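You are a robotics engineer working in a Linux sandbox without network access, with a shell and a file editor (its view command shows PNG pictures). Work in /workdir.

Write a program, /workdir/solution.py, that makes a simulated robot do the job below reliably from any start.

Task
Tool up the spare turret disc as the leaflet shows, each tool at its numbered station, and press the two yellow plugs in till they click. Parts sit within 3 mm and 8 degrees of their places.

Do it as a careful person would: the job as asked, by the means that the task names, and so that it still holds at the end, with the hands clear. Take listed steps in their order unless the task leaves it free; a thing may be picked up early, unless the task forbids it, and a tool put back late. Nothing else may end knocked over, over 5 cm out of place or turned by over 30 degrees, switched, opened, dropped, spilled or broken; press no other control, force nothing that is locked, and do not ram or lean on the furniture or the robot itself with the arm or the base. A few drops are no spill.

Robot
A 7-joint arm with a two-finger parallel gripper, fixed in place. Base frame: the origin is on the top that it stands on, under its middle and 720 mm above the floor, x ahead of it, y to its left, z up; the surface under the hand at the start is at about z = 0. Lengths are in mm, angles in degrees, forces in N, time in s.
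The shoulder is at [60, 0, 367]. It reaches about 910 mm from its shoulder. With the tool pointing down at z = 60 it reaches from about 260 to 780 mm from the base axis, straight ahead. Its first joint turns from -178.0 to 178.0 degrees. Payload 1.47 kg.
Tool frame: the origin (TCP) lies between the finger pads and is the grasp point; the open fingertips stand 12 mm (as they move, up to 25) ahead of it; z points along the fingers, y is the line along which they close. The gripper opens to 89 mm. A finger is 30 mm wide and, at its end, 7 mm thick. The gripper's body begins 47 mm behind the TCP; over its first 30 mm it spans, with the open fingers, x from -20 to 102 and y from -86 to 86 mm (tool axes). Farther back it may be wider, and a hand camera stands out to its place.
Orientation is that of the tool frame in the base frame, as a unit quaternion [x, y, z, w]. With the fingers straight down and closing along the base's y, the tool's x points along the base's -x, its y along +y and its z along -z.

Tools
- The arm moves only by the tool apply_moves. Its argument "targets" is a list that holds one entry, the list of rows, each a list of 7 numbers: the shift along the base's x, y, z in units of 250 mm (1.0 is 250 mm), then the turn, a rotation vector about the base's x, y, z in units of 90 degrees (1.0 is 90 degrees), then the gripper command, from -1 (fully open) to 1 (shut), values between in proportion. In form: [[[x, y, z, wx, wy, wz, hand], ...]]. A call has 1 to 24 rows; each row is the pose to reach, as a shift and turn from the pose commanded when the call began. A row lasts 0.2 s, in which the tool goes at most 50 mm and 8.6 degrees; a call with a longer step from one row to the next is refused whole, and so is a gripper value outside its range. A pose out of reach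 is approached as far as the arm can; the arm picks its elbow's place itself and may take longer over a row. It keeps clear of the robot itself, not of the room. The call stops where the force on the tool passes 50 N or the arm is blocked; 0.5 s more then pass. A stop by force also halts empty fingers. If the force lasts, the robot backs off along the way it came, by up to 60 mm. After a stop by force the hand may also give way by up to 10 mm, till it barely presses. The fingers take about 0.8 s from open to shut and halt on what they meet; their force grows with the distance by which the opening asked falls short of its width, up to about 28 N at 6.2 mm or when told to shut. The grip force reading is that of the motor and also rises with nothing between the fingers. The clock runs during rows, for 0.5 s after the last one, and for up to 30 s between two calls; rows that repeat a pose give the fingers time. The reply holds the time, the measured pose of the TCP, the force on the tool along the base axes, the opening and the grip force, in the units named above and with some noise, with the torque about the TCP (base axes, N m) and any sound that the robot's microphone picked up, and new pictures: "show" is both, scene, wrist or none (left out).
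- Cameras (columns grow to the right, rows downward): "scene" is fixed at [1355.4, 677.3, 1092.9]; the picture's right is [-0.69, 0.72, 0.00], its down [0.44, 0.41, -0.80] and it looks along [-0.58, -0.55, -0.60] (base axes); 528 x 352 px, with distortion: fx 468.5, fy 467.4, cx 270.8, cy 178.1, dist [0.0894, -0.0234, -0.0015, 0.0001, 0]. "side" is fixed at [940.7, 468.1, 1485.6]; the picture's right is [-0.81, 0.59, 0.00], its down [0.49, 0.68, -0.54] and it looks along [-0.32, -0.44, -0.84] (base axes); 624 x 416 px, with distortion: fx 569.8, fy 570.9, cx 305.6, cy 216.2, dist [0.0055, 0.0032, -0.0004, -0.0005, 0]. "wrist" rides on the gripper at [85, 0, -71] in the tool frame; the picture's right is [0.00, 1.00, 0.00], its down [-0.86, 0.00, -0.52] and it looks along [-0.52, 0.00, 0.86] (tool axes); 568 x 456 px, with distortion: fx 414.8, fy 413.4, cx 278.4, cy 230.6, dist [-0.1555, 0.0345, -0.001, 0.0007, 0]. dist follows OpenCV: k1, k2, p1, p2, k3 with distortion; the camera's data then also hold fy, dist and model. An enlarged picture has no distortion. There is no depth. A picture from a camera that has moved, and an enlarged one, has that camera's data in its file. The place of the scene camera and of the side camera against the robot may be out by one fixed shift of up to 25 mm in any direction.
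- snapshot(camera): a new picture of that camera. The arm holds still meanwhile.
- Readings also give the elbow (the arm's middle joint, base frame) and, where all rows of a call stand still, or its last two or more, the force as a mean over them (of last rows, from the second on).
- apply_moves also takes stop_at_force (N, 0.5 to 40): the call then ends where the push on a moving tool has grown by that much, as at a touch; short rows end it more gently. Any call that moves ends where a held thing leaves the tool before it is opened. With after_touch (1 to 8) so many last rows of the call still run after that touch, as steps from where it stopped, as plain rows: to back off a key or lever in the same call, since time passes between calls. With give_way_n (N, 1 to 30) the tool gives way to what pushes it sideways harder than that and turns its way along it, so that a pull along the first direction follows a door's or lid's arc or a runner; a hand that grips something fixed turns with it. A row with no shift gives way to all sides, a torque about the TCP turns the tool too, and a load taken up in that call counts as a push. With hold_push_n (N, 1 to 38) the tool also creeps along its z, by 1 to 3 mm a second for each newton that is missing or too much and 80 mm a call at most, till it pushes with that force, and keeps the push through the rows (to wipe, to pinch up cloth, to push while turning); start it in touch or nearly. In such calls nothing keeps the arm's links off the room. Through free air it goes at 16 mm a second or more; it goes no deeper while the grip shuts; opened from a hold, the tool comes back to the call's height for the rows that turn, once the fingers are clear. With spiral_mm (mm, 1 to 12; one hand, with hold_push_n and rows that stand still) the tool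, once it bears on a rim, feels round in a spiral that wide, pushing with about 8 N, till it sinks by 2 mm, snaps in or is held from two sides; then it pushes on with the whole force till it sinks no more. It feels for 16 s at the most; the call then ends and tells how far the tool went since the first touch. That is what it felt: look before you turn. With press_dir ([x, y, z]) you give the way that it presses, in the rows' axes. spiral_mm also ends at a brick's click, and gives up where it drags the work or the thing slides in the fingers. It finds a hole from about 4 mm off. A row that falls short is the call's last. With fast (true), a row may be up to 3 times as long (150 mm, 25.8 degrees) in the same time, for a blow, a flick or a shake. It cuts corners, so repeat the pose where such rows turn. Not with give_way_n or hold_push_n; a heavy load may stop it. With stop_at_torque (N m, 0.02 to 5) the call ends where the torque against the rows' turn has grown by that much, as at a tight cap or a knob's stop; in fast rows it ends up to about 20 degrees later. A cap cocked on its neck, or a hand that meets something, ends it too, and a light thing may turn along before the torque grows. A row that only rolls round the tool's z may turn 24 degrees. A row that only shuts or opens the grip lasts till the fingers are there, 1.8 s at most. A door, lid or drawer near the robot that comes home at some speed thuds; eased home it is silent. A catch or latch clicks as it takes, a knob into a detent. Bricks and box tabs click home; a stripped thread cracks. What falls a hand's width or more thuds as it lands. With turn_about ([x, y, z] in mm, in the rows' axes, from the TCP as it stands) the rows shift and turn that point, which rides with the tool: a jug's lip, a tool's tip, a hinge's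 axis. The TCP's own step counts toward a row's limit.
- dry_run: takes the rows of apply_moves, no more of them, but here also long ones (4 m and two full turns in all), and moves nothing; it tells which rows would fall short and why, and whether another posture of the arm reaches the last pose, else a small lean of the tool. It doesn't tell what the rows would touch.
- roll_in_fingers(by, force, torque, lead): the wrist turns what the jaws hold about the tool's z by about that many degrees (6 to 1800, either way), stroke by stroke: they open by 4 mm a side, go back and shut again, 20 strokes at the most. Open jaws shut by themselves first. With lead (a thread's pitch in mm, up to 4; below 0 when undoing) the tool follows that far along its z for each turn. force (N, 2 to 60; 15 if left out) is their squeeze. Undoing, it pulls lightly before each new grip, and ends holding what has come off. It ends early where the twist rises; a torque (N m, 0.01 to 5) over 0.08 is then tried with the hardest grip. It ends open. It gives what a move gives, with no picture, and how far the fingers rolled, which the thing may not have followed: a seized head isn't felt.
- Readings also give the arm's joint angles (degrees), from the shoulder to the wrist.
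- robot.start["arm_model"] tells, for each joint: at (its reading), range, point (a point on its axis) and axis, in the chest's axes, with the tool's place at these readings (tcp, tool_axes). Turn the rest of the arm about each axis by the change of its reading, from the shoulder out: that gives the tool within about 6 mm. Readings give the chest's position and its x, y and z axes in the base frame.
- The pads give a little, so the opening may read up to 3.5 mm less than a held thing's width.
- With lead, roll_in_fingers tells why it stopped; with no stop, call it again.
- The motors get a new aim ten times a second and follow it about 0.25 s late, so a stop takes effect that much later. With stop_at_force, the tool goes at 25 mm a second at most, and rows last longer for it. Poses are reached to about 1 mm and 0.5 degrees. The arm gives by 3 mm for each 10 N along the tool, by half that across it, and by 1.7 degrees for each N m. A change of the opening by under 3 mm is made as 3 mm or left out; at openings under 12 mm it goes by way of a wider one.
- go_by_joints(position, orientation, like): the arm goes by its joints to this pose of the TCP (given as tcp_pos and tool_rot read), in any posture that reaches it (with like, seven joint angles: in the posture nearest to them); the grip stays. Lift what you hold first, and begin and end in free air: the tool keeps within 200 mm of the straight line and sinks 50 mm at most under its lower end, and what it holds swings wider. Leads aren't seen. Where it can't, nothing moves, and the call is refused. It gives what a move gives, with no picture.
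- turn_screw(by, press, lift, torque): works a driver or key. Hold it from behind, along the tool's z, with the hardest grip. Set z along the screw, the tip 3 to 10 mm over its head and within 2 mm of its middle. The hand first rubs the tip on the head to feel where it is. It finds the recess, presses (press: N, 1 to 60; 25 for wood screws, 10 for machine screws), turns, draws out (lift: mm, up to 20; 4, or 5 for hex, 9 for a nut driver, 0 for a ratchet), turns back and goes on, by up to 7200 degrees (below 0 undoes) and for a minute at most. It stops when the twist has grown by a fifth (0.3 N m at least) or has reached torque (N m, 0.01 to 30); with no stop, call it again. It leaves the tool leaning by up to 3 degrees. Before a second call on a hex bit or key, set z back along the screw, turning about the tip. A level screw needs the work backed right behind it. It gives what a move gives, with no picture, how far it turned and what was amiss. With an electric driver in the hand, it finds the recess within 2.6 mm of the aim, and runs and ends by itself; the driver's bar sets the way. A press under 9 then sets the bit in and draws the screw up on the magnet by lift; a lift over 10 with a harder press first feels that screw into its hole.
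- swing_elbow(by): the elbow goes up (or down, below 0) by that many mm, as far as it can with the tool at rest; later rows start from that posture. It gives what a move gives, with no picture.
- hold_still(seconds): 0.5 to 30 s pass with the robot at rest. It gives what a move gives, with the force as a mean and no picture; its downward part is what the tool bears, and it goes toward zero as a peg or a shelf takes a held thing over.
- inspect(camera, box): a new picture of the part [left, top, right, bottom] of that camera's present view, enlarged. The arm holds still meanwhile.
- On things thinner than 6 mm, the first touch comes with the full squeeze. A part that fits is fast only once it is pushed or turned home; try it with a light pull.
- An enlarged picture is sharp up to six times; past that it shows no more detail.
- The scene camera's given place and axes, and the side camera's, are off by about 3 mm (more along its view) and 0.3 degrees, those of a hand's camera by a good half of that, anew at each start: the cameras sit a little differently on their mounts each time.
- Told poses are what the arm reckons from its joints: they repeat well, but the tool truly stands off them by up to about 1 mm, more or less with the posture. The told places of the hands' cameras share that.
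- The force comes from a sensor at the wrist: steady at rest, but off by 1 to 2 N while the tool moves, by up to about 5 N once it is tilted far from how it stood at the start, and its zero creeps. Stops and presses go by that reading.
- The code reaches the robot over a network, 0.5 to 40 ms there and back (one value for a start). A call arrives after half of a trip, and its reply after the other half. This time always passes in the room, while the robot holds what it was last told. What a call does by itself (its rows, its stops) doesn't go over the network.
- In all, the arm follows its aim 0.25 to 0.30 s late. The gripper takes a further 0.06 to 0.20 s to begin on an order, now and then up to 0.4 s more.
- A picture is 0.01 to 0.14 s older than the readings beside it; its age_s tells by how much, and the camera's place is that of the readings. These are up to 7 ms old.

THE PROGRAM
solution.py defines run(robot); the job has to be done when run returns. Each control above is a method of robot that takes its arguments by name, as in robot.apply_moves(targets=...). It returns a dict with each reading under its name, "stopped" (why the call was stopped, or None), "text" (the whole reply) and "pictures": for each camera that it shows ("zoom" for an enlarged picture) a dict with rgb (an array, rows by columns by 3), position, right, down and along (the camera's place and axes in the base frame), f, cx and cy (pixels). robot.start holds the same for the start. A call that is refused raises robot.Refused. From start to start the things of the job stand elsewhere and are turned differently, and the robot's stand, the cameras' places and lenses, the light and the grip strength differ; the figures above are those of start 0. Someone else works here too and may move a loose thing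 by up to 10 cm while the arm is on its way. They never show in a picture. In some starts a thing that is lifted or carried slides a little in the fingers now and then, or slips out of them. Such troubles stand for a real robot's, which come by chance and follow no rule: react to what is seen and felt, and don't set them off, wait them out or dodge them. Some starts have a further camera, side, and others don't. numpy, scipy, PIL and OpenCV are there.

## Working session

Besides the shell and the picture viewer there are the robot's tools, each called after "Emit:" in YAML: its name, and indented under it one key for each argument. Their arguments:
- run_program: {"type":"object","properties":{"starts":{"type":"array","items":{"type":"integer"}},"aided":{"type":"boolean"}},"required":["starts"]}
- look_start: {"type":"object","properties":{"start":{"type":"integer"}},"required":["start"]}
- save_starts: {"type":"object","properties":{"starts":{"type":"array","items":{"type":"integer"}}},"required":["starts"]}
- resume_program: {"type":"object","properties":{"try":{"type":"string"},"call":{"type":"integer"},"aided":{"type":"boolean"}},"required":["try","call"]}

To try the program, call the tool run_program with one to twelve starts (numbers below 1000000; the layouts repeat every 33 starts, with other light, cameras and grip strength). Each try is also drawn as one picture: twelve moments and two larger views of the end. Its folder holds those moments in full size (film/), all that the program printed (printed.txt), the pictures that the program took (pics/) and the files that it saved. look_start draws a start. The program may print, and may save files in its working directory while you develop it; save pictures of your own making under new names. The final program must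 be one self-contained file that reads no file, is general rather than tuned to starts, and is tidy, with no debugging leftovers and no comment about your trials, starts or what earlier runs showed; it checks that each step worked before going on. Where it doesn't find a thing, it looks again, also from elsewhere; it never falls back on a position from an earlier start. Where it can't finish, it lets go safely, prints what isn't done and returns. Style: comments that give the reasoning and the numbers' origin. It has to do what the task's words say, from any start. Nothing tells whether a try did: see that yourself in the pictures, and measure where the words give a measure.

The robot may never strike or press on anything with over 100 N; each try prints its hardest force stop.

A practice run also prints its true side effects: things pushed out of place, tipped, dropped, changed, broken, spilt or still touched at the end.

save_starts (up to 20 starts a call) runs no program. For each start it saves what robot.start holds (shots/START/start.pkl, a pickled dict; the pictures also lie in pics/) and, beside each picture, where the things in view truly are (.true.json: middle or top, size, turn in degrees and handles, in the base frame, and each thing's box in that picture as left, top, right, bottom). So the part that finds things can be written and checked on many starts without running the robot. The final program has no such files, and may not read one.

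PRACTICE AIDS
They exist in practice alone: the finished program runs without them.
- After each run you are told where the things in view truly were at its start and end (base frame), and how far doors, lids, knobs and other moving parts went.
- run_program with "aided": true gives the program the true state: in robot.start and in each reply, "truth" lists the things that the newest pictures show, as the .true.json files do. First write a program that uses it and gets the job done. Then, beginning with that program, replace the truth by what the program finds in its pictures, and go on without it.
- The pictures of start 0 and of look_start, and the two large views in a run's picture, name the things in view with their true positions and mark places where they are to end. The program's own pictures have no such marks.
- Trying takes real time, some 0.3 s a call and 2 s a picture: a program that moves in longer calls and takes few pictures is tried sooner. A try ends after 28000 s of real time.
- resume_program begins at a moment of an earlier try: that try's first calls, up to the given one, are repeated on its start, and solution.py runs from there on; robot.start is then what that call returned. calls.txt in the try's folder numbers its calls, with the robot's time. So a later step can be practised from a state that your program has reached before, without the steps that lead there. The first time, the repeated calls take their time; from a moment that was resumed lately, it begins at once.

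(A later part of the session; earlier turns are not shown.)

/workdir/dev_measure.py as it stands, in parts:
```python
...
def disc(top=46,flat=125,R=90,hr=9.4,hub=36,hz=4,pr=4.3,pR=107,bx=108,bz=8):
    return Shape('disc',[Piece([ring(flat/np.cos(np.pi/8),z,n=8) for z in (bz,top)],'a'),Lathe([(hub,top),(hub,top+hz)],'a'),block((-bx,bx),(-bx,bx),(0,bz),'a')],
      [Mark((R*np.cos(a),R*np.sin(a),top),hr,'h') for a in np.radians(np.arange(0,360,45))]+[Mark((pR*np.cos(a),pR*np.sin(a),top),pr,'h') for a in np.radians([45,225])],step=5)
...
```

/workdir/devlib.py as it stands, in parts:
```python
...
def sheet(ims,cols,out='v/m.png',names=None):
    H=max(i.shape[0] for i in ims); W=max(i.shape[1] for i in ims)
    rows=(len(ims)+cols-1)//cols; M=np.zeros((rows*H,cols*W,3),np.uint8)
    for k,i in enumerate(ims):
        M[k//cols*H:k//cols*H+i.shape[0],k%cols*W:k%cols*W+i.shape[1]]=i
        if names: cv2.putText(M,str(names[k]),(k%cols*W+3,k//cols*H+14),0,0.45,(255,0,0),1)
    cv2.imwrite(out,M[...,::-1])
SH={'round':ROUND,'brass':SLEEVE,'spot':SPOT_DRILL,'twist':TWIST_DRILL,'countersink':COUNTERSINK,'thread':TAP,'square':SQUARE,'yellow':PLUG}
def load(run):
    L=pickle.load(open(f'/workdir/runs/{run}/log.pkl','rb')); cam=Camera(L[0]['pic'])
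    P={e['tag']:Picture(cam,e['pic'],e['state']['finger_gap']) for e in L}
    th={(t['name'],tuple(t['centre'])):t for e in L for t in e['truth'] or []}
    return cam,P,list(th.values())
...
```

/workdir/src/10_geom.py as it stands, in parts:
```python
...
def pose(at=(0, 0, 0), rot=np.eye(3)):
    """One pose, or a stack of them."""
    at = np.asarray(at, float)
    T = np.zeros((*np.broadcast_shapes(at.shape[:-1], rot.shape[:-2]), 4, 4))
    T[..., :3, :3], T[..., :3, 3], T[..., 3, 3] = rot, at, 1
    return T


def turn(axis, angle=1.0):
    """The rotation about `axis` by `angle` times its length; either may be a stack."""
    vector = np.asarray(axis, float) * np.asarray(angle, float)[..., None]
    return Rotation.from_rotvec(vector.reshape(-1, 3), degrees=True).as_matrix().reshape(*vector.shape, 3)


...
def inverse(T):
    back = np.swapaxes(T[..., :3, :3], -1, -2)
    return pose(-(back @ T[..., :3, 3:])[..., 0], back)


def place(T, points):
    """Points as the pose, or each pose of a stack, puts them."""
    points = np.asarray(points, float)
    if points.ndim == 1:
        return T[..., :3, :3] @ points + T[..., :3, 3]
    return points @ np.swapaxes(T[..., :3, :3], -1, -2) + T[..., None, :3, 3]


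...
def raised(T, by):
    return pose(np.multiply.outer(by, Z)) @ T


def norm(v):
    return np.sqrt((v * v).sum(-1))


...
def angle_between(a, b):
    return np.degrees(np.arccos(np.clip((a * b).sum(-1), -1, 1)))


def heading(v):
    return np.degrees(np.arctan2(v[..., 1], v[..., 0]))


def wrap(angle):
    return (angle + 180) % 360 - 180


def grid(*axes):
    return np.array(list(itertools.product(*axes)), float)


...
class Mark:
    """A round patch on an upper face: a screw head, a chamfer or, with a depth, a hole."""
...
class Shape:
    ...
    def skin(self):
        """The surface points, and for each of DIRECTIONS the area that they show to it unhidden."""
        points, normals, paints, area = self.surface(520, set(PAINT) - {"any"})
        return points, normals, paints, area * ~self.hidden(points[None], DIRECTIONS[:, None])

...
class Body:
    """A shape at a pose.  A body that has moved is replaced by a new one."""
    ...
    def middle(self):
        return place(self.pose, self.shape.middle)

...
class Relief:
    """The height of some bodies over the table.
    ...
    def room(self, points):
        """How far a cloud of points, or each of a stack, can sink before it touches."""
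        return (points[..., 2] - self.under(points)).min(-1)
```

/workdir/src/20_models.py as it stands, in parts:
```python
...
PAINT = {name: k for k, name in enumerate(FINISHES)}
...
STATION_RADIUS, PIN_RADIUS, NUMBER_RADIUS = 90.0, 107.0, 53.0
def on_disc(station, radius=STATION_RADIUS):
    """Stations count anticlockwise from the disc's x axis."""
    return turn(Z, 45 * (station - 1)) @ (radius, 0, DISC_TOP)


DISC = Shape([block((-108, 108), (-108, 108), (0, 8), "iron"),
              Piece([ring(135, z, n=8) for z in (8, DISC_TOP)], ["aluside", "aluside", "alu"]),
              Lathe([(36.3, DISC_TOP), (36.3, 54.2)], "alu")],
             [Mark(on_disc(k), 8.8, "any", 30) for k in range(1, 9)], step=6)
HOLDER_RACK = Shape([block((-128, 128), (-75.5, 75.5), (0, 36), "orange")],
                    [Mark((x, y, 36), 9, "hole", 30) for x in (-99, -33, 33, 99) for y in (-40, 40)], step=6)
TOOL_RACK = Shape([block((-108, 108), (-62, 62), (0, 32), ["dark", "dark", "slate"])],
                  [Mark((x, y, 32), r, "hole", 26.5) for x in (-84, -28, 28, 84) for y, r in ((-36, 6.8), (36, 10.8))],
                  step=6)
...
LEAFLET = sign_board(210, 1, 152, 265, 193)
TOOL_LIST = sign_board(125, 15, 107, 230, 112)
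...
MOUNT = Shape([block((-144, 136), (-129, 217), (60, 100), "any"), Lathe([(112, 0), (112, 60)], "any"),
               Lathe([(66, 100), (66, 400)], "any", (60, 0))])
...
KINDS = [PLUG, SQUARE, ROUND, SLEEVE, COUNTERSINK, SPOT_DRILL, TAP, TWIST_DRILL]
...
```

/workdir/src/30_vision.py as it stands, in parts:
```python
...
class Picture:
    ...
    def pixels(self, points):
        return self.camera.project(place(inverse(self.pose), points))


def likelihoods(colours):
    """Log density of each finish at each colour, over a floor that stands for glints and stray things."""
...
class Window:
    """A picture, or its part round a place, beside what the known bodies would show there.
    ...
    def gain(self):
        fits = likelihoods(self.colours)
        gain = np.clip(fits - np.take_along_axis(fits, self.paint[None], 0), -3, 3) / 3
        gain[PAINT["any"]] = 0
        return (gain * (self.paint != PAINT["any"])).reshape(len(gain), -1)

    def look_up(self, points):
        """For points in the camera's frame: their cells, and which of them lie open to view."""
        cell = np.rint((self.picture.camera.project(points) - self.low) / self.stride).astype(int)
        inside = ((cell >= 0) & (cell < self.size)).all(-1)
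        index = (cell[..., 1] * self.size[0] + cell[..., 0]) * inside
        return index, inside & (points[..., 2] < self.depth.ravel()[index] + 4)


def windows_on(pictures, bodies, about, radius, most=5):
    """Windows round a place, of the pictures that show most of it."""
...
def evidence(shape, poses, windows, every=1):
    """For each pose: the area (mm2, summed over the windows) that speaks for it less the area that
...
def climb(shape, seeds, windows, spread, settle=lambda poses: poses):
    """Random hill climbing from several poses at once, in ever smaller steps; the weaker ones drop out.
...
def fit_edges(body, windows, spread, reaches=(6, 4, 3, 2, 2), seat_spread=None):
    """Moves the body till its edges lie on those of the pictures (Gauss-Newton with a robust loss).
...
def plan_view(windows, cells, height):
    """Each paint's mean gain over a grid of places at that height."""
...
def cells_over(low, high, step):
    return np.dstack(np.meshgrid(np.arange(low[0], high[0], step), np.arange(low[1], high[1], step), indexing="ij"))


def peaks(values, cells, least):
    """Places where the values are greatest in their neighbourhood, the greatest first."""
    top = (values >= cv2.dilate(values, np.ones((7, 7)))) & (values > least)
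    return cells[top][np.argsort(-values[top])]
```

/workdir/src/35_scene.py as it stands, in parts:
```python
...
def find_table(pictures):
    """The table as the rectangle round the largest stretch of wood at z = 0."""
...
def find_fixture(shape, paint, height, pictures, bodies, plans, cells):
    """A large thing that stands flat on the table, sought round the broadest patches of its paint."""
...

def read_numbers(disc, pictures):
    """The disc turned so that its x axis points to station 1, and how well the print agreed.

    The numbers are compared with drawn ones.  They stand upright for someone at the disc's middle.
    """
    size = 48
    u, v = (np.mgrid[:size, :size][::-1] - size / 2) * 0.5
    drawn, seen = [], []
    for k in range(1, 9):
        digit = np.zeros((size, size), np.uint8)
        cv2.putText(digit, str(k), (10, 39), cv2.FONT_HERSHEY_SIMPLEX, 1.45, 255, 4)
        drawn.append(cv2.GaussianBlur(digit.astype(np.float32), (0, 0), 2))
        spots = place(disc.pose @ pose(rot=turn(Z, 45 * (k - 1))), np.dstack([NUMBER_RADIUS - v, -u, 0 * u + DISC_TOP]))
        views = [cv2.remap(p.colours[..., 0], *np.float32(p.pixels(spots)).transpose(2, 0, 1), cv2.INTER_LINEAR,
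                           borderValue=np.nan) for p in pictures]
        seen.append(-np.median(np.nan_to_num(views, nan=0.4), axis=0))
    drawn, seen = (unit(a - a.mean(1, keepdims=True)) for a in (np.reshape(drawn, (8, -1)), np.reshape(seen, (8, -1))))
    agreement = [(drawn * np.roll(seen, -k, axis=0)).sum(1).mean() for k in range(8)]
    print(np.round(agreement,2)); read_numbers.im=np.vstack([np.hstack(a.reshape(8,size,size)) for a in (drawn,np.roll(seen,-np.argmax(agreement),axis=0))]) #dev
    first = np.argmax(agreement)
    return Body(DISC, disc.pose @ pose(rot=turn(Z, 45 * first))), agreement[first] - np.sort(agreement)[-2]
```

View /workdir/v/m.png

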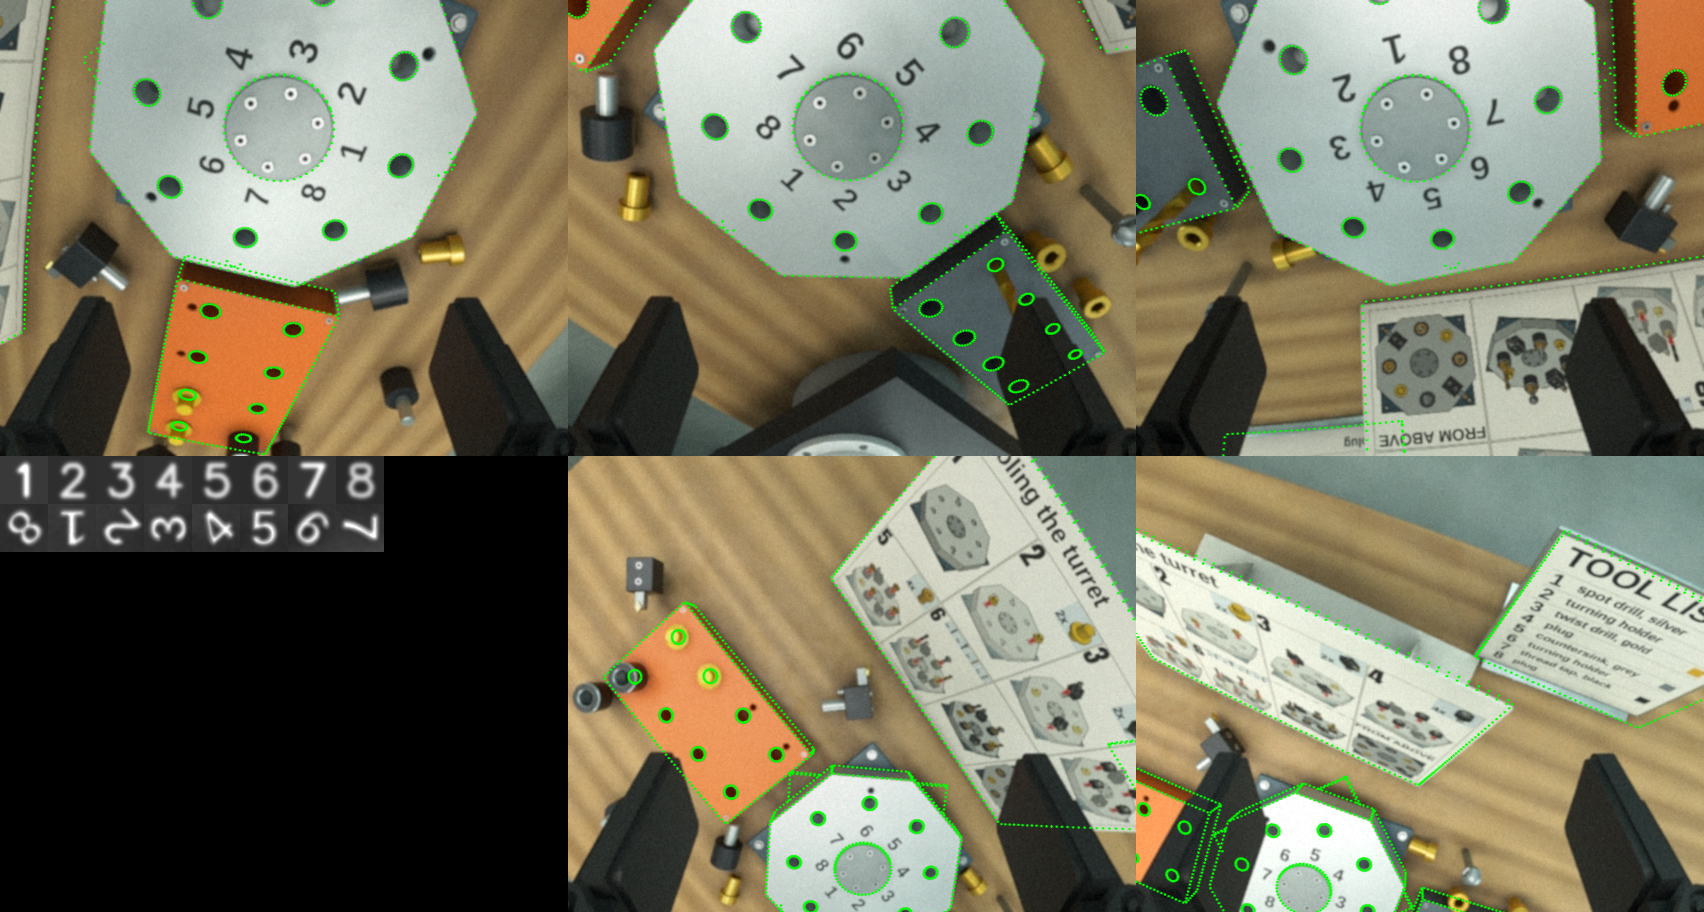

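```bash
cd /workdir; python3 - <<'E'
s=open('src/35_scene.py').read()
a=s.index('def read_numbers')
s=s[:a]+'''def read_numbers(disc, pictures):
    """The disc turned so that its x axis points to station 1, and the lead of that reading over the next.

    The printed numbers are compared with drawn ones.  All stand upright for someone at station 1.
    """
    size, scale = 48, 0.5
    drawn = np.zeros((8, size, size), np.uint8)
    for k, digit in enumerate(drawn):
        cv2.putText(digit, str(k + 1), (10, 39), cv2.FONT_HERSHEY_SIMPLEX, 1.45, 255, 4)
    drawn = cv2.GaussianBlur(np.hstack(drawn).astype(np.float32), (0, 0), 2)
    patch = np.dstack([*(np.mgrid[:size, :size] - size / 2) * scale, np.zeros((size, size))])
    spots = np.hstack([patch + on_disc(k, NUMBER_RADIUS) for k in range(1, 9)])
    turns = [disc.pose @ pose(rot=turn(Z, 45 * k)) for k in range(8)]
    agreement = []
    for T in turns:
        views = [cv2.remap(p.colours, np.float32(p.pixels(place(T, spots))), None, cv2.INTER_LINEAR, None,
                           cv2.BORDER_REPLICATE)[..., 0] for p in pictures]
        agreement.append(np.corrcoef(drawn.ravel(), -np.median(views, axis=0).ravel())[0, 1])
    return Body(DISC, turns[np.argmax(agreement)]), np.diff(np.sort(agreement))[-1]


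def holes_of(bodies):
    """The middle and radius of each hole's mouth."""
    return [(place(b.pose, mark.at), mark.radius) for b in bodies for mark in b.shape.marks if mark.depth > 20]


def resting_poses(kind, spot, holes):
    """Groups of poses in which a part may lie round a spot: one for each way to rest, one for holes."""
    points, _, paints, _ = kind.skin
    heart = points[paints == PAINT[kind.paint]].mean(0)
    groups = []
    for rest in kind.rests:
        plain = kind.turned and abs(rest[2, 2]) > 0.99
        shifts = np.linspace(-10, 10, 7 if plain else 3)
        x, y, yaw = grid(shifts, shifts, [0] if plain else range(0, 360, 18)).T
        groups.append(pose(np.column_stack([x + spot[0], y + spot[1], 0 * x]), turn(Z, yaw) @ rest) @ pose(-heart))
    return groups + [pose(mouth, turn(Z, np.arange(0, 360, 360 if kind.turned else 10)))
                     for mouth, _ in holes if norm(mouth[:2] - spot[:2]) < 25]


class Scene:
    """What is known of the bench: the fixtures, the loose parts, and the parts seated in the disc."""

    def __init__(self):
        self.fixtures, self.loose, self.seated = [Body(MOUNT, np.eye(4))], [], []
        self.table = self.disc = None

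    def bodies(self, but=None):
        return [b for b in self.fixtures + self.seated + self.loose if b is not but]

    def identify(self, kinds, spot, windows, earlier=None):
        """The kind and pose that best explain what is at a spot, with its evidence and agreement."""
        firm = self.fixtures + self.seated
        ground = Relief(firm, -3)  # narrowed, so that an error of 3 mm does not set a part on an edge
        found = []
        for kind in kinds:
            outside = np.vstack([kind.corners[::3], kind.skin[0][::4]])

            def settle(poses):
                return raised(poses, -ground.room(place(poses, outside)))

            groups = [settle(group) for group in resting_poses(kind, spot, holes_of(firm))]
            seeds = [group[np.argsort(-evidence(kind, group, windows, 3)[0])[:2]] for group in groups]
            if earlier and earlier.shape is kind:
                seeds.append(earlier.pose[None])
            T, total, agreement = climb(kind, np.vstack(seeds), windows, (3, 3, 0, 4, 4, 9), settle)
            found.append((Body(kind, T), total, agreement))
        return max(found, key=lambda f: f[1])

    def find_parts(self, pictures, cells):
        """Adds the parts that these pictures show on a grid of places and that are not yet known."""
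        for paints in (("black",), ("brass", "yellow"), ("steel",)):
            kinds = [kind for kind in KINDS if kind.paint in paints]
            wholes = [Window(picture, self.bodies(), cells=300) for picture in pictures]
            layers = [plan_view(wholes, cells, height)[[PAINT[p] for p in paints]].max(0) for height in (10, 30, 50, 72)]
            likely = np.max([cv2.GaussianBlur(layer, (0, 0), 1.0) for layer in layers], axis=0)
            for spot in peaks(likely, cells, 0.1)[:20]:
                about = np.array([*spot, 40])
                windows = windows_on(pictures, self.bodies(), about, 95)
                if not windows or max(cv2.GaussianBlur(plan_view(windows, cells_over(spot - 8, spot + 9, 4), height)[
                        [PAINT[p] for p in paints]].max(0), (0, 0), 1.0).max() for height in (10, 30, 50, 72)) < 0.1:
                    continue
                body, total, agreement = self.identify(kinds, spot, windows)
                if agreement > 0.2 and total > 300:
                    self.loose.append(body)
                    body.note = total, agreement #dev
'''
open('src/35_scene.py','w').write(s)
s=open('src/20_models.py').read()
s=s.replace('''[Mark(on_disc(k), 8.8, "any", 30) for k in range(1, 9)], step=6)''','''[Mark(on_disc(k), 8.8, "any", 30) for k in range(1, 9)]
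             + [Mark(on_disc(k, PIN_RADIUS), 3.5, "any", 10) for k in (2, 6)], step=6)''')
s=s.replace('''for x in (-99, -33, 33, 99) for y in (-40, 40)], step=6)''','''for x in (-99, -33, 33, 99) for y in (-40, 40)]
                    + [Mark((x, 57 * np.sign(x), 36), 3.5, "any", 10) for x in (-99, -33, 33, 99)], step=6)''')
open('src/20_models.py','w').write(s)
E
cat >> devlib.py <<'E'
def fixtures(P):
    pics=[p for k,p in P.items() if k[0]=='s']; cal=[p for k,p in P.items() if k[0]=='c']
    sc=Scene(); table=find_table(pics); B=sc.fixtures; B.append(table); sc.table=table
    c=place(table.pose,table.shape.corners); cells=cells_over(c.min(0),c.max(0),8)
    W=[Window(p,B) for p in pics]; plans={h:plan_view(W,cells,h) for h in (35,50,110)}
    for S,paint,h in ((DISC,'alu',50),(HOLDER_RACK,'orange',35),(TOOL_RACK,'slate',35),(LEAFLET,'paper',110),(TOOL_LIST,'paper',110)):
        f=find_fixture(S,paint,h,pics,B,plans,cells)
        b=Body(S,f[0]); b,m,_=fit_edges(b,windows_on(pics,B,b.middle,S.radius+20),(8,8,0,0,0,4),(10,8,6,4,3,2))
        if S is DISC:
            b,m,cov=fit_edges(b,windows_on(cal,B,b.middle,S.radius+20)+windows_on(pics,B,b.middle,S.radius+20,3),(3,3,0,0,0,2),(10,8,6,4,3,2,2),(2,2,2,.3,.3,.3))
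            b,marg=read_numbers(b,cal); sc.disc=b; sc.marg=marg
        B.append(b)
    return sc,pics,cal,cells_over(c.min(0),c.max(0),4)
def compare(loose,th,allp=False):
    out=[]; left=list(loose)
    for t in th:
        S=SH.get(t['name'].split()[0])
        if S is None: continue
        b=min(left,key=lambda b:norm(b.middle-t['centre']),default=None)
        if b is None or norm(b.middle-t['centre'])>35: out.append('MISSING %s %s T%d'%(S.name,t['centre'],t['tilt'])); continue
        left.remove(b); tilt=angle_between(b.pose[:3,2],Z); e=b.middle-t['centre']
        dy=0 if S.turned or t['tilt']>20 else wrap(heading(b.pose[:3,0])-t['yaw'])
        if allp or b.shape is not S or norm(e)>3.5 or abs(tilt-t['tilt'])>9 or abs(dy)>6: out.append('%s%s %s e%s T%d/%d dy%.0f %s'%('' if b.shape is S else 'WRONG '+b.shape.name+' for ',S.name,np.int_(t['centre']),e.round(1),tilt,t['tilt'],dy,np.round(getattr(b,'note',0),2)))
    return out+['EXTRA %s %s %s'%(b.shape.name,b.middle.round(),np.round(getattr(b,'note',0),2)) for b in left]
np.set_printoptions(suppress=True,linewidth=200)
E
cat > t1.py <<'E'
from devlib import *
for r in sorted(glob.glob('runs/011_*'))[int(sys.argv[1])::2]:
    cam,P,th=load(r[5:]); sc,pics,cal,cells=fixtures(P); t=time.time()
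    sc.find_parts(pics+cal,cells)
    print(r,'disc',heading(sc.disc.pose[:3,0]).round(1),round(sc.marg,2),round(time.time()-t,1),'\n   '+'\n   '.join(compare(sc.loose,th)))
E
export OMP_NUM_THREADS=1 OPENBLAS_NUM_THREADS=1; python3 t1.py 0 > /tmp/a & python3 t1.py 1 > /tmp/b; wait; cat /tmp/a /tmp/b
```

```text
runs/011_start0 disc 90.1 0.33 18.6 
   round holder [ 432 -191   35] e[-0.9  0.4 -4.1] T40/37 dy0 [7635.35    0.87]
   plug [ 618 -290   39] e[ 0.  -0.2  2.7] T9/0 dy0 [2362.01    0.9 ]
   plug [ 684 -290   39] e[-0.4 -0.6  0. ] T172/0 dy0 [2061.58    0.93]
   EXTRA thread tap [932. 118.   6.] [887.43   0.7 ]
   EXTRA thread tap [815. 119.   6.] [985.83   0.66]
   EXTRA square holder [952. 108.  21.] [655.98   0.66]
   EXTRA thread tap [-232.  115.    7.] [504.85   0.63]
   EXTRA countersink [-199.  112.   10.] [1187.84    0.85]
   EXTRA countersink [ 426. -213.   16.] [1318.25    0.43]
   EXTRA countersink [ 431. -290.   10.] [1243.96    0.62]
   EXTRA spot drill [ 417. -176.   11.] [463.38   0.31]
   EXTRA countersink [943. 116.  44.] [864.94   0.83]
   EXTRA spot drill [-267.  114.    8.] [628.55   0.95]
   EXTRA countersink [814. 117.  10.] [1123.57    0.57]
   EXTRA countersink [ 153. -273.   10.] [1300.93    0.39]
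   EXTRA spot drill [889. 116.   7.] [799.68   0.58]
   EXTRA spot drill [   2. -638.   25.] [1001.66    0.29]
   EXTRA spot drill [-295.  113.    8.] [412.07   0.61]
   EXTRA countersink [  67. -640.   51.] [799.54   0.32]
runs/011_start14 disc 134.9 0.33 20.5 
   round holder [461 169  36] e[-3.3 -3.5 29.7] T173/7 dy0 [6670.92    0.77]
   round holder [745 358  32] e[ 4.2 -1.9  0.4] T4/0 dy0 [2781.71    0.79]
   plug [653 314  39] e[ 1.5 -1.5  2.5] T9/0 dy0 [2233.3     0.93]
   EXTRA thread tap [441. -99.  51.] [645.15   0.23]
   EXTRA square holder [116. -82. 140.] [334.28   0.55]
   EXTRA thread tap [ 416. -422.   12.] [1087.97    0.26]
   EXTRA thread tap [773. 647.   7.] [495.04   0.93]
   EXTRA spot drill [ 411. -426.   15.] [3166.57    0.9 ]
   EXTRA spot drill [479. 132.   7.] [919.3    0.71]
   EXTRA spot drill [ 457. -379.   19.] [2294.51    0.75]
   EXTRA countersink [415. 185.  18.] [592.87   0.22]
   EXTRA spot drill [ 441. -394.   10.] [425.05   0.44]
   EXTRA spot drill [515.  73.  11.] [858.85   0.32]
   EXTRA spot drill [ 88. -69. 140.] [346.68   0.44]
   EXTRA spot drill [402. 188.  12.] [425.18   0.36]
   EXTRA spot drill [755. 660.   8.] [461.05   0.67]
runs/011_start2 disc 89.9 0.33 17.9 
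   WRONG thread tap for spot drill [ -43 -286   45] e[ 0.5  0.3 11.6] T1/0 dy0 [792.88   0.34]
   round holder [ 647 -384   32] e[ 3.7 -0.3  0.5] T6/0 dy0 [3746.64    0.8 ]
   WRONG plug for sleeve [ -43 -214   25] e[-0.9  1.3  9.3] T175/0 dy0 [1765.08    0.57]
   round holder [ 634 -210   38] e[ 0.9 -0.2 32.2] T172/0 dy0 [2703.57    0.51]
   plug [ 568 -290   39] e[ 1.1 -0.5 -1.7] T178/0 dy0 [3555.96    0.97]
   plug [ 634 -290   39] e[ 0.5 -0.5  0.5] T170/0 dy0 [2215.07    0.99]
   EXTRA square holder [951. 111.  36.] [824.77   0.78]
   EXTRA square holder [-254.  112.   39.] [956.51   0.65]
   EXTRA thread tap [955.  50.   7.] [779.49   0.75]
   EXTRA square holder [-196.  109.   24.] [724.74   0.63]
   EXTRA thread tap [ 950. -274.   14.] [535.09   0.96]
   EXTRA spot drill [ 382. -288.   13.] [1108.81    0.64]
   EXTRA countersink [-204.  106.   17.] [733.39   0.55]
   EXTRA spot drill [-196.  111.   40.] [454.32   0.54]
   EXTRA countersink [-173.  106.   44.] [404.64   0.41]
   EXTRA spot drill [ 381. -241.    7.] [567.39   0.24]
   EXTRA spot drill [950. -44.  13.] [869.06   0.83]
   EXTRA countersink [-257.   99.   44.] [469.77   0.47]
   EXTRA spot drill [ 369. -204.   11.] [678.45   0.27]
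   EXTRA countersink [-329.  109.   13.] [530.53   0.79]
   EXTRA countersink [-416.  111.   11.] [441.56   0.97]
   EXTRA spot drill [ -82. -185.    6.] [532.67   0.42]
runs/011_start25 disc 134.8 0.34 25.0 
   round holder [561 414  32] e[4.6 0.5 0.6] T10/0 dy0 [3470.39    0.71]
   WRONG thread tap for spot drill [ 207 -127   45] e[ 1.4 -0.2 11.7] T7/0 dy0 [634.59   0.21]
   plug [642 303  39] e[ 1.4 -0.3  0.1] T172/0 dy0 [1695.22    0.96]
   plug [689 349  39] e[ 1.3  0.1 -0.6] T174/0 dy0 [1555.63    0.99]
   EXTRA square holder [121. -77. 138.] [403.63   0.66]
   EXTRA thread tap [ 451. -387.    6.] [1574.41    0.38]
   EXTRA square holder [ 97. -84. 123.] [974.35   0.22]
   EXTRA thread tap [146. -75.  65.] [833.71   0.38]
   EXTRA spot drill [ 444. -394.    8.] [3146.38    0.93]
   EXTRA spot drill [ 483. -353.   19.] [1910.38    0.54]
   EXTRA countersink [ 97. -66. 144.] [394.51   0.39]
   EXTRA countersink [495. 189.  13.] [1034.83    0.41]
   EXTRA spot drill [434. -54.  14.] [992.65   0.46]
   EXTRA spot drill [550. 109.  13.] [1005.57    0.39]
   EXTRA spot drill [ 209. -128.   69.] [846.78   0.32]
   EXTRA spot drill [290.  -6.   6.] [1152.21    0.44]
   EXTRA spot drill [437. 224.  11.] [751.74   0.37]
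   EXTRA spot drill [270. 106.  10.] [462.35   0.2 ]
runs/011_start3 disc 90.1 0.33 20.1 
   WRONG thread tap for spot drill [ -93 -286   45] e[-0.8 -0.8 11.6] T1/0 dy0 [631.9    0.24]
   WRONG plug for sleeve [-149 -214   25] e[-1.1  0.5 10.9] T169/0 dy0 [1826.53    0.56]
   plug [ 518 -290   39] e[ 0.2  0.  -0.2] T173/0 dy0 [3575.8     0.95]
   plug [ 584 -290   39] e[ 0.3 -0.2  2.8] T10/0 dy0 [3190.72    0.93]
   EXTRA thread tap [-116. -451.   51.] [702.28   0.24]
   EXTRA thread tap [-424.  113.    6.] [893.85   0.83]
   EXTRA square holder [136. 153. 117.] [338.63   0.86]
   EXTRA round holder [-178.  110.   27.] [469.33   0.84]
   EXTRA square holder [-201.  116.   41.] [638.13   0.64]
   EXTRA thread tap [-298.  108.   14.] [760.41   0.88]
   EXTRA countersink [-431.  110.   10.] [1369.54    0.91]
   EXTRA countersink [-167.   89.   44.] [820.4    0.65]
   EXTRA countersink [-242.  103.   17.] [812.89   0.76]
   EXTRA spot drill [-100. -640.   15.] [1991.      0.72]
   EXTRA countersink [  72. -226.   13.] [1201.26    0.49]
   EXTRA spot drill [  51. -260.    7.] [1188.76    0.69]
   EXTRA spot drill [ 328. -284.    9.] [654.45   0.45]
   EXTRA spot drill [ 221. -141.   40.] [313.56   0.23]
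   EXTRA countersink [-333.  109.   11.] [867.89   0.93]
   EXTRA countersink [-205.  111.   43.] [582.11   0.43]
runs/011_start5 disc 135.3 0.32 24.0 
   WRONG thread tap for countersink [ 168 -166   49] e[ 0.1 -0.5  7.5] T0/0 dy0 [944.38   0.31]
   WRONG countersink for square holder [411 315  14] e[ 0.1  3.4 -3.9] T84/54 dy0 [586.7    0.28]
   plug [689 349  39] e[-1.1  1.5  3.2] T12/0 dy0 [1597.4     0.85]
   EXTRA round holder [416. 302.  27.] [8001.96    0.83]
   EXTRA square holder [126. -81. 122.] [355.59   0.62]
   EXTRA round holder [121. -95. 120.] [1084.48    0.23]
   EXTRA countersink [508. 173.  12.] [1115.43    0.48]
   EXTRA spot drill [549. 110.   9.] [902.11   0.41]
   EXTRA countersink [  54. -106.  122.] [478.22   0.95]
   EXTRA spot drill [ 695. -303.    6.] [440.94   0.47]
   EXTRA spot drill [434. 221.  13.] [525.18   0.25]
   EXTRA spot drill [294. -84.  36.] [933.3    0.26]
   EXTRA spot drill [ 453. -382.   28.] [1741.35    0.49]
   EXTRA spot drill [ 166. -167.   71.] [1153.63    0.44]
   EXTRA spot drill [ 487. -346.   27.] [1007.29    0.3 ]
runs/011_start13 disc 89.9 0.32 19.8 
   WRONG thread tap for spot drill [   7 -286   45] e[ 0.7 -1.3 11.6] T1/0 dy0 [717.46   0.29]
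   plug [ 618 -290   39] e[-0.4 -0.4 -1.2] T176/0 dy0 [2584.96    0.96]
   plug [ 684 -290   39] e[-0.5 -0.4 -0.3] T173/0 dy0 [2145.15    0.95]
   EXTRA thread tap [-230.  111.    9.] [915.95   0.89]
   EXTRA round holder [-176.  109.   20.] [683.69   0.58]
   EXTRA square holder [-233.  109.   24.] [616.85   0.53]
   EXTRA countersink [ 433. -251.   11.] [1271.21    0.55]
   EXTRA spot drill [943. 118.   6.] [835.38   0.8 ]
   EXTRA countersink [-168.   91.   42.] [723.46   0.69]
   EXTRA countersink [-161.   68.  108.] [481.31   0.34]
   EXTRA spot drill [837. 117.   6.] [967.47   0.76]
   EXTRA spot drill [ 424. -340.    6.] [739.49   0.48]
   EXTRA countersink [810. 123.  11.] [395.7    0.39]
   EXTRA spot drill [ 415. -200.   13.] [860.33   0.44]
   EXTRA countersink [-312.  109.   12.] [704.93   0.86]
   EXTRA countersink [-246.  108.   44.] [471.43   0.59]
   EXTRA spot drill [ 406. -169.    6.] [510.37   0.39]
   EXTRA countersink [-258.  109.   10.] [310.4    0.36]
   EXTRA spot drill [ 394. -392.   11.] [412.38   0.28]
runs/011_start15 disc 135.0 0.33 17.9 
   plug [607 197  39] e[ 0.3  0.3 -0.3] T173/0 dy0 [3526.94    0.94]
   EXTRA thread tap [893. 456.  10.] [766.14   0.87]
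   EXTRA thread tap [770. 580.   9.] [1032.96    0.99]
   EXTRA square holder [731. 615.  20.] [320.11   0.4 ]
   EXTRA spot drill [460.  78.  11.] [621.84   0.32]
   EXTRA spot drill [ 405. -500.   14.] [1151.11    0.46]
   EXTRA spot drill [ 446. -456.   18.] [1299.66    0.38]
   EXTRA spot drill [239. -33.  16.] [409.82   0.2 ]
   EXTRA countersink [710. 636.  10.] [362.07   0.47]
   EXTRA countersink [740. 612.  44.] [477.05   0.57]
   EXTRA spot drill [ 108. -285.   28.] [1275.37    0.31]
runs/011_start21 disc 89.9 0.33 19.4 
   MISSING spot drill [-43.0, -236.0, 45.0] T0
   plug [ 568 -240   39] e[ 0.5 -1.1 -0.6] T174/0 dy0 [3662.64    0.95]
   plug [ 634 -240   39] e[ 0.1 -1.1 -0.2] T173/0 dy0 [2144.59    0.96]
   EXTRA thread tap [  92. -321.   51.] [861.88   0.25]
   EXTRA square holder [501. 177.  34.] [3618.36    0.7 ]
   EXTRA thread tap [   2. -134.   36.] [3123.41    0.82]
   EXTRA thread tap [  34. -134.   38.] [1065.58    0.25]
   EXTRA square holder [570. 194.  18.] [2340.85    0.54]
   EXTRA square holder [190. 176.  32.] [3437.51    0.71]
   EXTRA square holder [233. 171.  20.] [2242.12    0.51]
   EXTRA round holder [154. 194. 116.] [614.66   0.88]
   EXTRA square holder [167. 180.  41.] [1412.94    0.46]
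   EXTRA square holder [894. 174.  32.] [2113.79    0.85]
   EXTRA square holder [913. 166.  27.] [788.71   0.46]
   EXTRA thread tap [780. 169.   8.] [2144.37    0.99]
   EXTRA countersink [450. 173.  20.] [2168.62    0.59]
   EXTRA countersink [234. 176.  41.] [1790.22    0.76]
   EXTRA countersink [163. 170.  43.] [2229.38    0.63]
   EXTRA countersink [-248.  162.   10.] [1129.53    0.99]
   EXTRA countersink [824. 167.  10.] [1467.69    0.72]
   EXTRA countersink [541. 175.  43.] [1383.35    0.61]
   EXTRA countersink [ 110. -223.   18.] [1159.87    0.39]
   EXTRA countersink [203. 162.  10.] [1490.18    0.44]
   EXTRA countersink [-230.  110.   44.] [354.69   0.3 ]
   EXTRA countersink [-348.  161.   11.] [1004.42    0.96]
   EXTRA countersink [-388.  160.   11.] [542.15   0.65]
   EXTRA countersink [-215.  157.   19.] [370.51   0.58]
   EXTRA countersink [-305.  164.   10.] [375.93   0.44]
runs/011_start27 disc 89.8 0.31 19.7 
   WRONG thread tap for spot drill [  57 -286   45] e[ 1.3 -1.6 11.7] T5/0 dy0 [379.57   0.21]
   square holder [ 498 -285   38] e[-2.8 -2.2 -0.1] T3/6 dy1 [9452.51    0.87]
   plug [ 668 -290   39] e[-0.7 -1.7  3. ] T11/0 dy0 [2232.89    0.94]
   plug [ 734 -290   39] e[ 0. -2. -1.] T176/0 dy0 [2172.84    0.98]
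   EXTRA thread tap [855. 116.   6.] [1105.32    0.66]
   EXTRA thread tap [-195.  110.   10.] [891.97   0.86]
   EXTRA thread tap [744. 117.   6.] [1323.56    0.8 ]
   EXTRA square holder [-225.  109.   18.] [794.71   0.64]
   EXTRA square holder [-296.  113.   38.] [519.15   0.72]
   EXTRA countersink [-184.  107.   13.] [771.6    0.83]
   EXTRA countersink [-299.  104.   44.] [743.41   0.93]
   EXTRA spot drill [-313.  103.   39.] [485.55   0.84]
   EXTRA spot drill [ 467. -364.    8.] [754.42   0.37]
   EXTRA spot drill [947. 111.   7.] [938.99   0.67]
   EXTRA countersink [ 477. -231.   16.] [598.22   0.4 ]
   EXTRA countersink [ 481. -313.   13.] [457.68   0.46]
   EXTRA spot drill [ 238. -375.   12.] [476.     0.21]
   EXTRA spot drill [ 233. -364.    7.] [304.99   0.25]
   EXTRA countersink [-212.  128.   43.] [550.36   0.95]
   EXTRA countersink [777. 116.  10.] [860.41   0.45]
runs/011_start4 disc 90.0 0.31 22.2 
   WRONG square holder for round holder [480 -10  32] e[ -3.  -24.2   1.3] T2/0 dy0 [7704.37    0.68]
   WRONG spot drill for square holder [ 303 -371   41] e[  5.4   4.9 -23.5] T79/0 dy79 [444.36   0.45]
   plug [ 518 -290   39] e[-0.8 -0.9  2.5] T9/0 dy0 [3634.06    0.93]
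   plug [ 584 -290   39] e[-1.  -1.3  0.2] T171/0 dy0 [3080.7    0.9]
   EXTRA square holder [ 302. -373.   76.] [8796.35    0.64]
   EXTRA thread tap [866. 114.   6.] [927.76   0.63]
   EXTRA thread tap [135. 137. 105.] [415.57   0.89]
   EXTRA thread tap [748. 117.   6.] [1279.64    0.78]
   EXTRA square holder [811. 123.  34.] [386.54   0.23]
   EXTRA thread tap [-208.  112.    9.] [901.57   0.87]
   EXTRA square holder [-181.  120.   36.] [467.59   0.55]
   EXTRA square holder [-248.  115.   36.] [574.99   0.48]
   EXTRA thread tap [-425.  113.    8.] [710.96   0.85]
   EXTRA spot drill [518. 116.   6.] [2499.66    0.79]
   EXTRA spot drill [578. 119.   6.] [1202.63    0.46]
   EXTRA spot drill [-441.  112.    7.] [918.16   0.86]
   EXTRA countersink [-162.  101.   44.] [774.49   0.71]
   EXTRA spot drill [-438.  109.   15.] [437.9    0.51]
   EXTRA spot drill [438. 117.   6.] [2298.6     0.79]
   EXTRA countersink [-265.   94.   44.] [784.83   0.62]
   EXTRA countersink [ 330. -255.   15.] [916.63   0.32]
   EXTRA countersink [  55. -275.   11.] [1087.98    0.41]
   EXTRA spot drill [260. 113.   6.] [1680.22    0.61]
   EXTRA countersink [ 330. -301.   13.] [508.35   0.27]
   EXTRA countersink [784. 116.  22.] [956.38   0.55]
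   EXTRA countersink [-358.  110.   12.] [692.55   0.84]
runs/011_start51 disc 89.9 0.33 21.8 
   twist drill [ 119 -236   66] e[ 0.6 -0.7 25. ] T4/0 dy0 [1257.77    0.37]
   MISSING thread tap [63.0, -236.0, 56.0] T0
   square holder [ 490 -359   18] e[ 1.2 -0.6  3.4] T92/90 dy0 [10200.32     0.86]
   plug [ 618 -240   39] e[ 0.3 -0.7 -0.4] T173/0 dy0 [2222.31    0.94]
   plug [ 684 -240   39] e[ 0.5 -0.6 -0.5] T174/0 dy0 [2088.78    0.93]
   EXTRA thread tap [  32. -134.   37.] [3392.8     0.83]
   EXTRA thread tap [   4. -133.   10.] [661.42   0.93]
   EXTRA thread tap [555. 174.   6.] [3105.39    0.87]
   EXTRA square holder [497. 176.  32.] [3638.03    0.64]
   EXTRA square holder [212. 176.  34.] [3548.21    0.68]
   EXTRA square holder [168. 180.  36.] [2718.09    0.7 ]
   EXTRA square holder [158. 178.  36.] [854.42   0.27]
   EXTRA thread tap [846. 170.   6.] [2089.54    0.99]
   EXTRA square holder [890. 175.  36.] [1375.24    0.52]
   EXTRA thread tap [744. 170.   6.] [2125.52    1.  ]
   EXTRA square holder [808. 161.  22.] [961.54   0.35]
   EXTRA countersink [-238.  161.   11.] [1117.88    0.97]
   EXTRA spot drill [436. 172.   6.] [2232.15    0.7 ]
   EXTRA countersink [875. 175.  44.] [851.73   0.64]
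   EXTRA countersink [714. 174.  10.] [1653.19    0.69]
   EXTRA spot drill [ 151. -221.    6.] [1595.35    0.62]
   EXTRA countersink [ 413. -118.   11.] [1552.35    0.5 ]
   EXTRA countersink [795. 171.  43.] [1154.98    0.71]
   EXTRA countersink [255. 169.  10.] [1983.54    0.65]
   EXTRA countersink [353. 174.  10.] [2829.98    0.66]
   EXTRA spot drill [ 415. -313.   12.] [1056.56    0.44]
   EXTRA countersink [ 165. -232.   18.] [1468.42    0.64]
   EXTRA spot drill [ 419. -120.    7.] [720.61   0.48]
   EXTRA countersink [408. 186.  10.] [1471.17    0.79]
   EXTRA spot drill [318. 167.   6.] [1484.87    0.49]
   EXTRA spot drill [-178.  125.  106.] [635.42   0.86]
   EXTRA spot drill [-217.  153.   11.] [347.74   0.43]
```

```bash
cd /workdir; python3 - <<'E'
s=open('src/30_vision.py').read()
a=s.index('        fits = likelihoods(self.colours)'); b=s.index('    def look_up')
s=s[:a]+'''        fits = likelihoods(self.colours)
        known = np.take_along_axis(fits, self.paint[None], 0)
        # Each paint is judged by how far it falls short of the best, and by no more than a factor of e**4.
        floor = np.maximum(known, fits[[PAINT[kind.paint] for kind in KINDS]].max(0)) - 4
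        gain = np.minimum(np.maximum(fits, floor) - np.maximum(known, floor), 4) / 4
        gain[PAINT["any"]] = 0
        return (gain * (self.paint != PAINT["any"])).reshape(len(gain), -1)

'''+s[b:]
open('src/30_vision.py','w').write(s)
E
cat > t1.py <<'E'
from devlib import *
ims=[]
for r,k in (('011_start51','s-45_400'),('011_start25','s-45_400'),('011_start0','cal0')):
    cam,P,th=load(r); sc,pics,cal,cells=fixtures(P)
    w=Window(P[k],sc.bodies(),cells=600); g=w.gain.reshape(-1,*w.paint.shape)
    ims.append(P[k].rgb)
    for ps in (('black','brass','steel'),):
        ims.append(np.uint8(np.dstack([np.maximum(g[PAINT[p]],0) for p in ps])*255)|np.uint8((w.paint==PAINT['any'])*50)[...,None])
sheet(ims[0::2]+ims[1::2],3)
E
python3 t1.py
```

```text
(no output)
```

View /workdir/v/m.png

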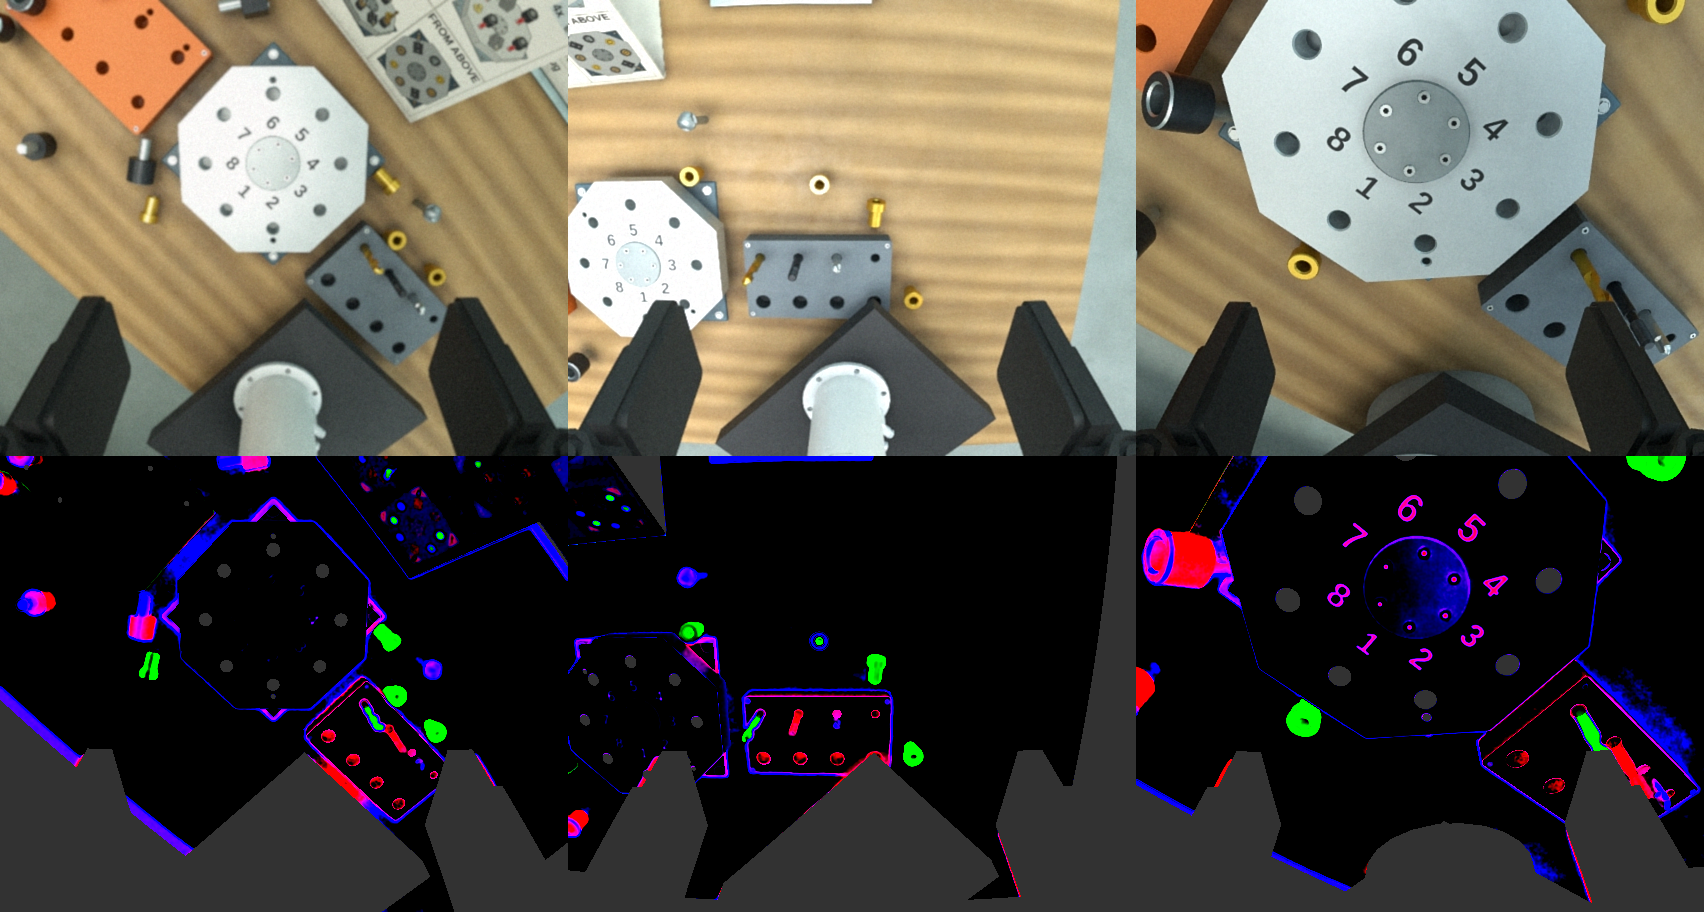

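```bash
cd /workdir; cat > t1.py <<'E'
from devlib import *
ims=[]
def ortho(p,T,xr,yr,z,s):
    c=cells_over((xr[0],yr[0]),(xr[1],yr[1]),1/s); u=np.float32(p.pixels(place(T,np.dstack([c,np.full(c.shape[:2],z)]))))
    im=cv2.remap(p.rgb,u,None,cv2.INTER_CUBIC)
    for v in (100,110,120): im[int((v-xr[0])*s),::3]=(255,0,0); im[::3,int((v-yr[0])*s)]=(255,0,0)
    return im
cam,P,th=load('011_start3'); sc,pics,cal,cells=fixtures(P)
for p in pics+cal:
    for k in range(4):
        T=sc.disc.pose@pose(rot=turn(Z,90*k)); c=place(T,(110,110,8)); w=Window(p,sc.bodies(),c,20)
        if w.look_up(place(inverse(p.pose),c+[0,0,3])[None])[1][0]: ims.append(ortho(p,T,(80,130),(80,130),8,4))
sheet(ims[:24],8)
E
python3 t1.py
```

```text
(no output)
```

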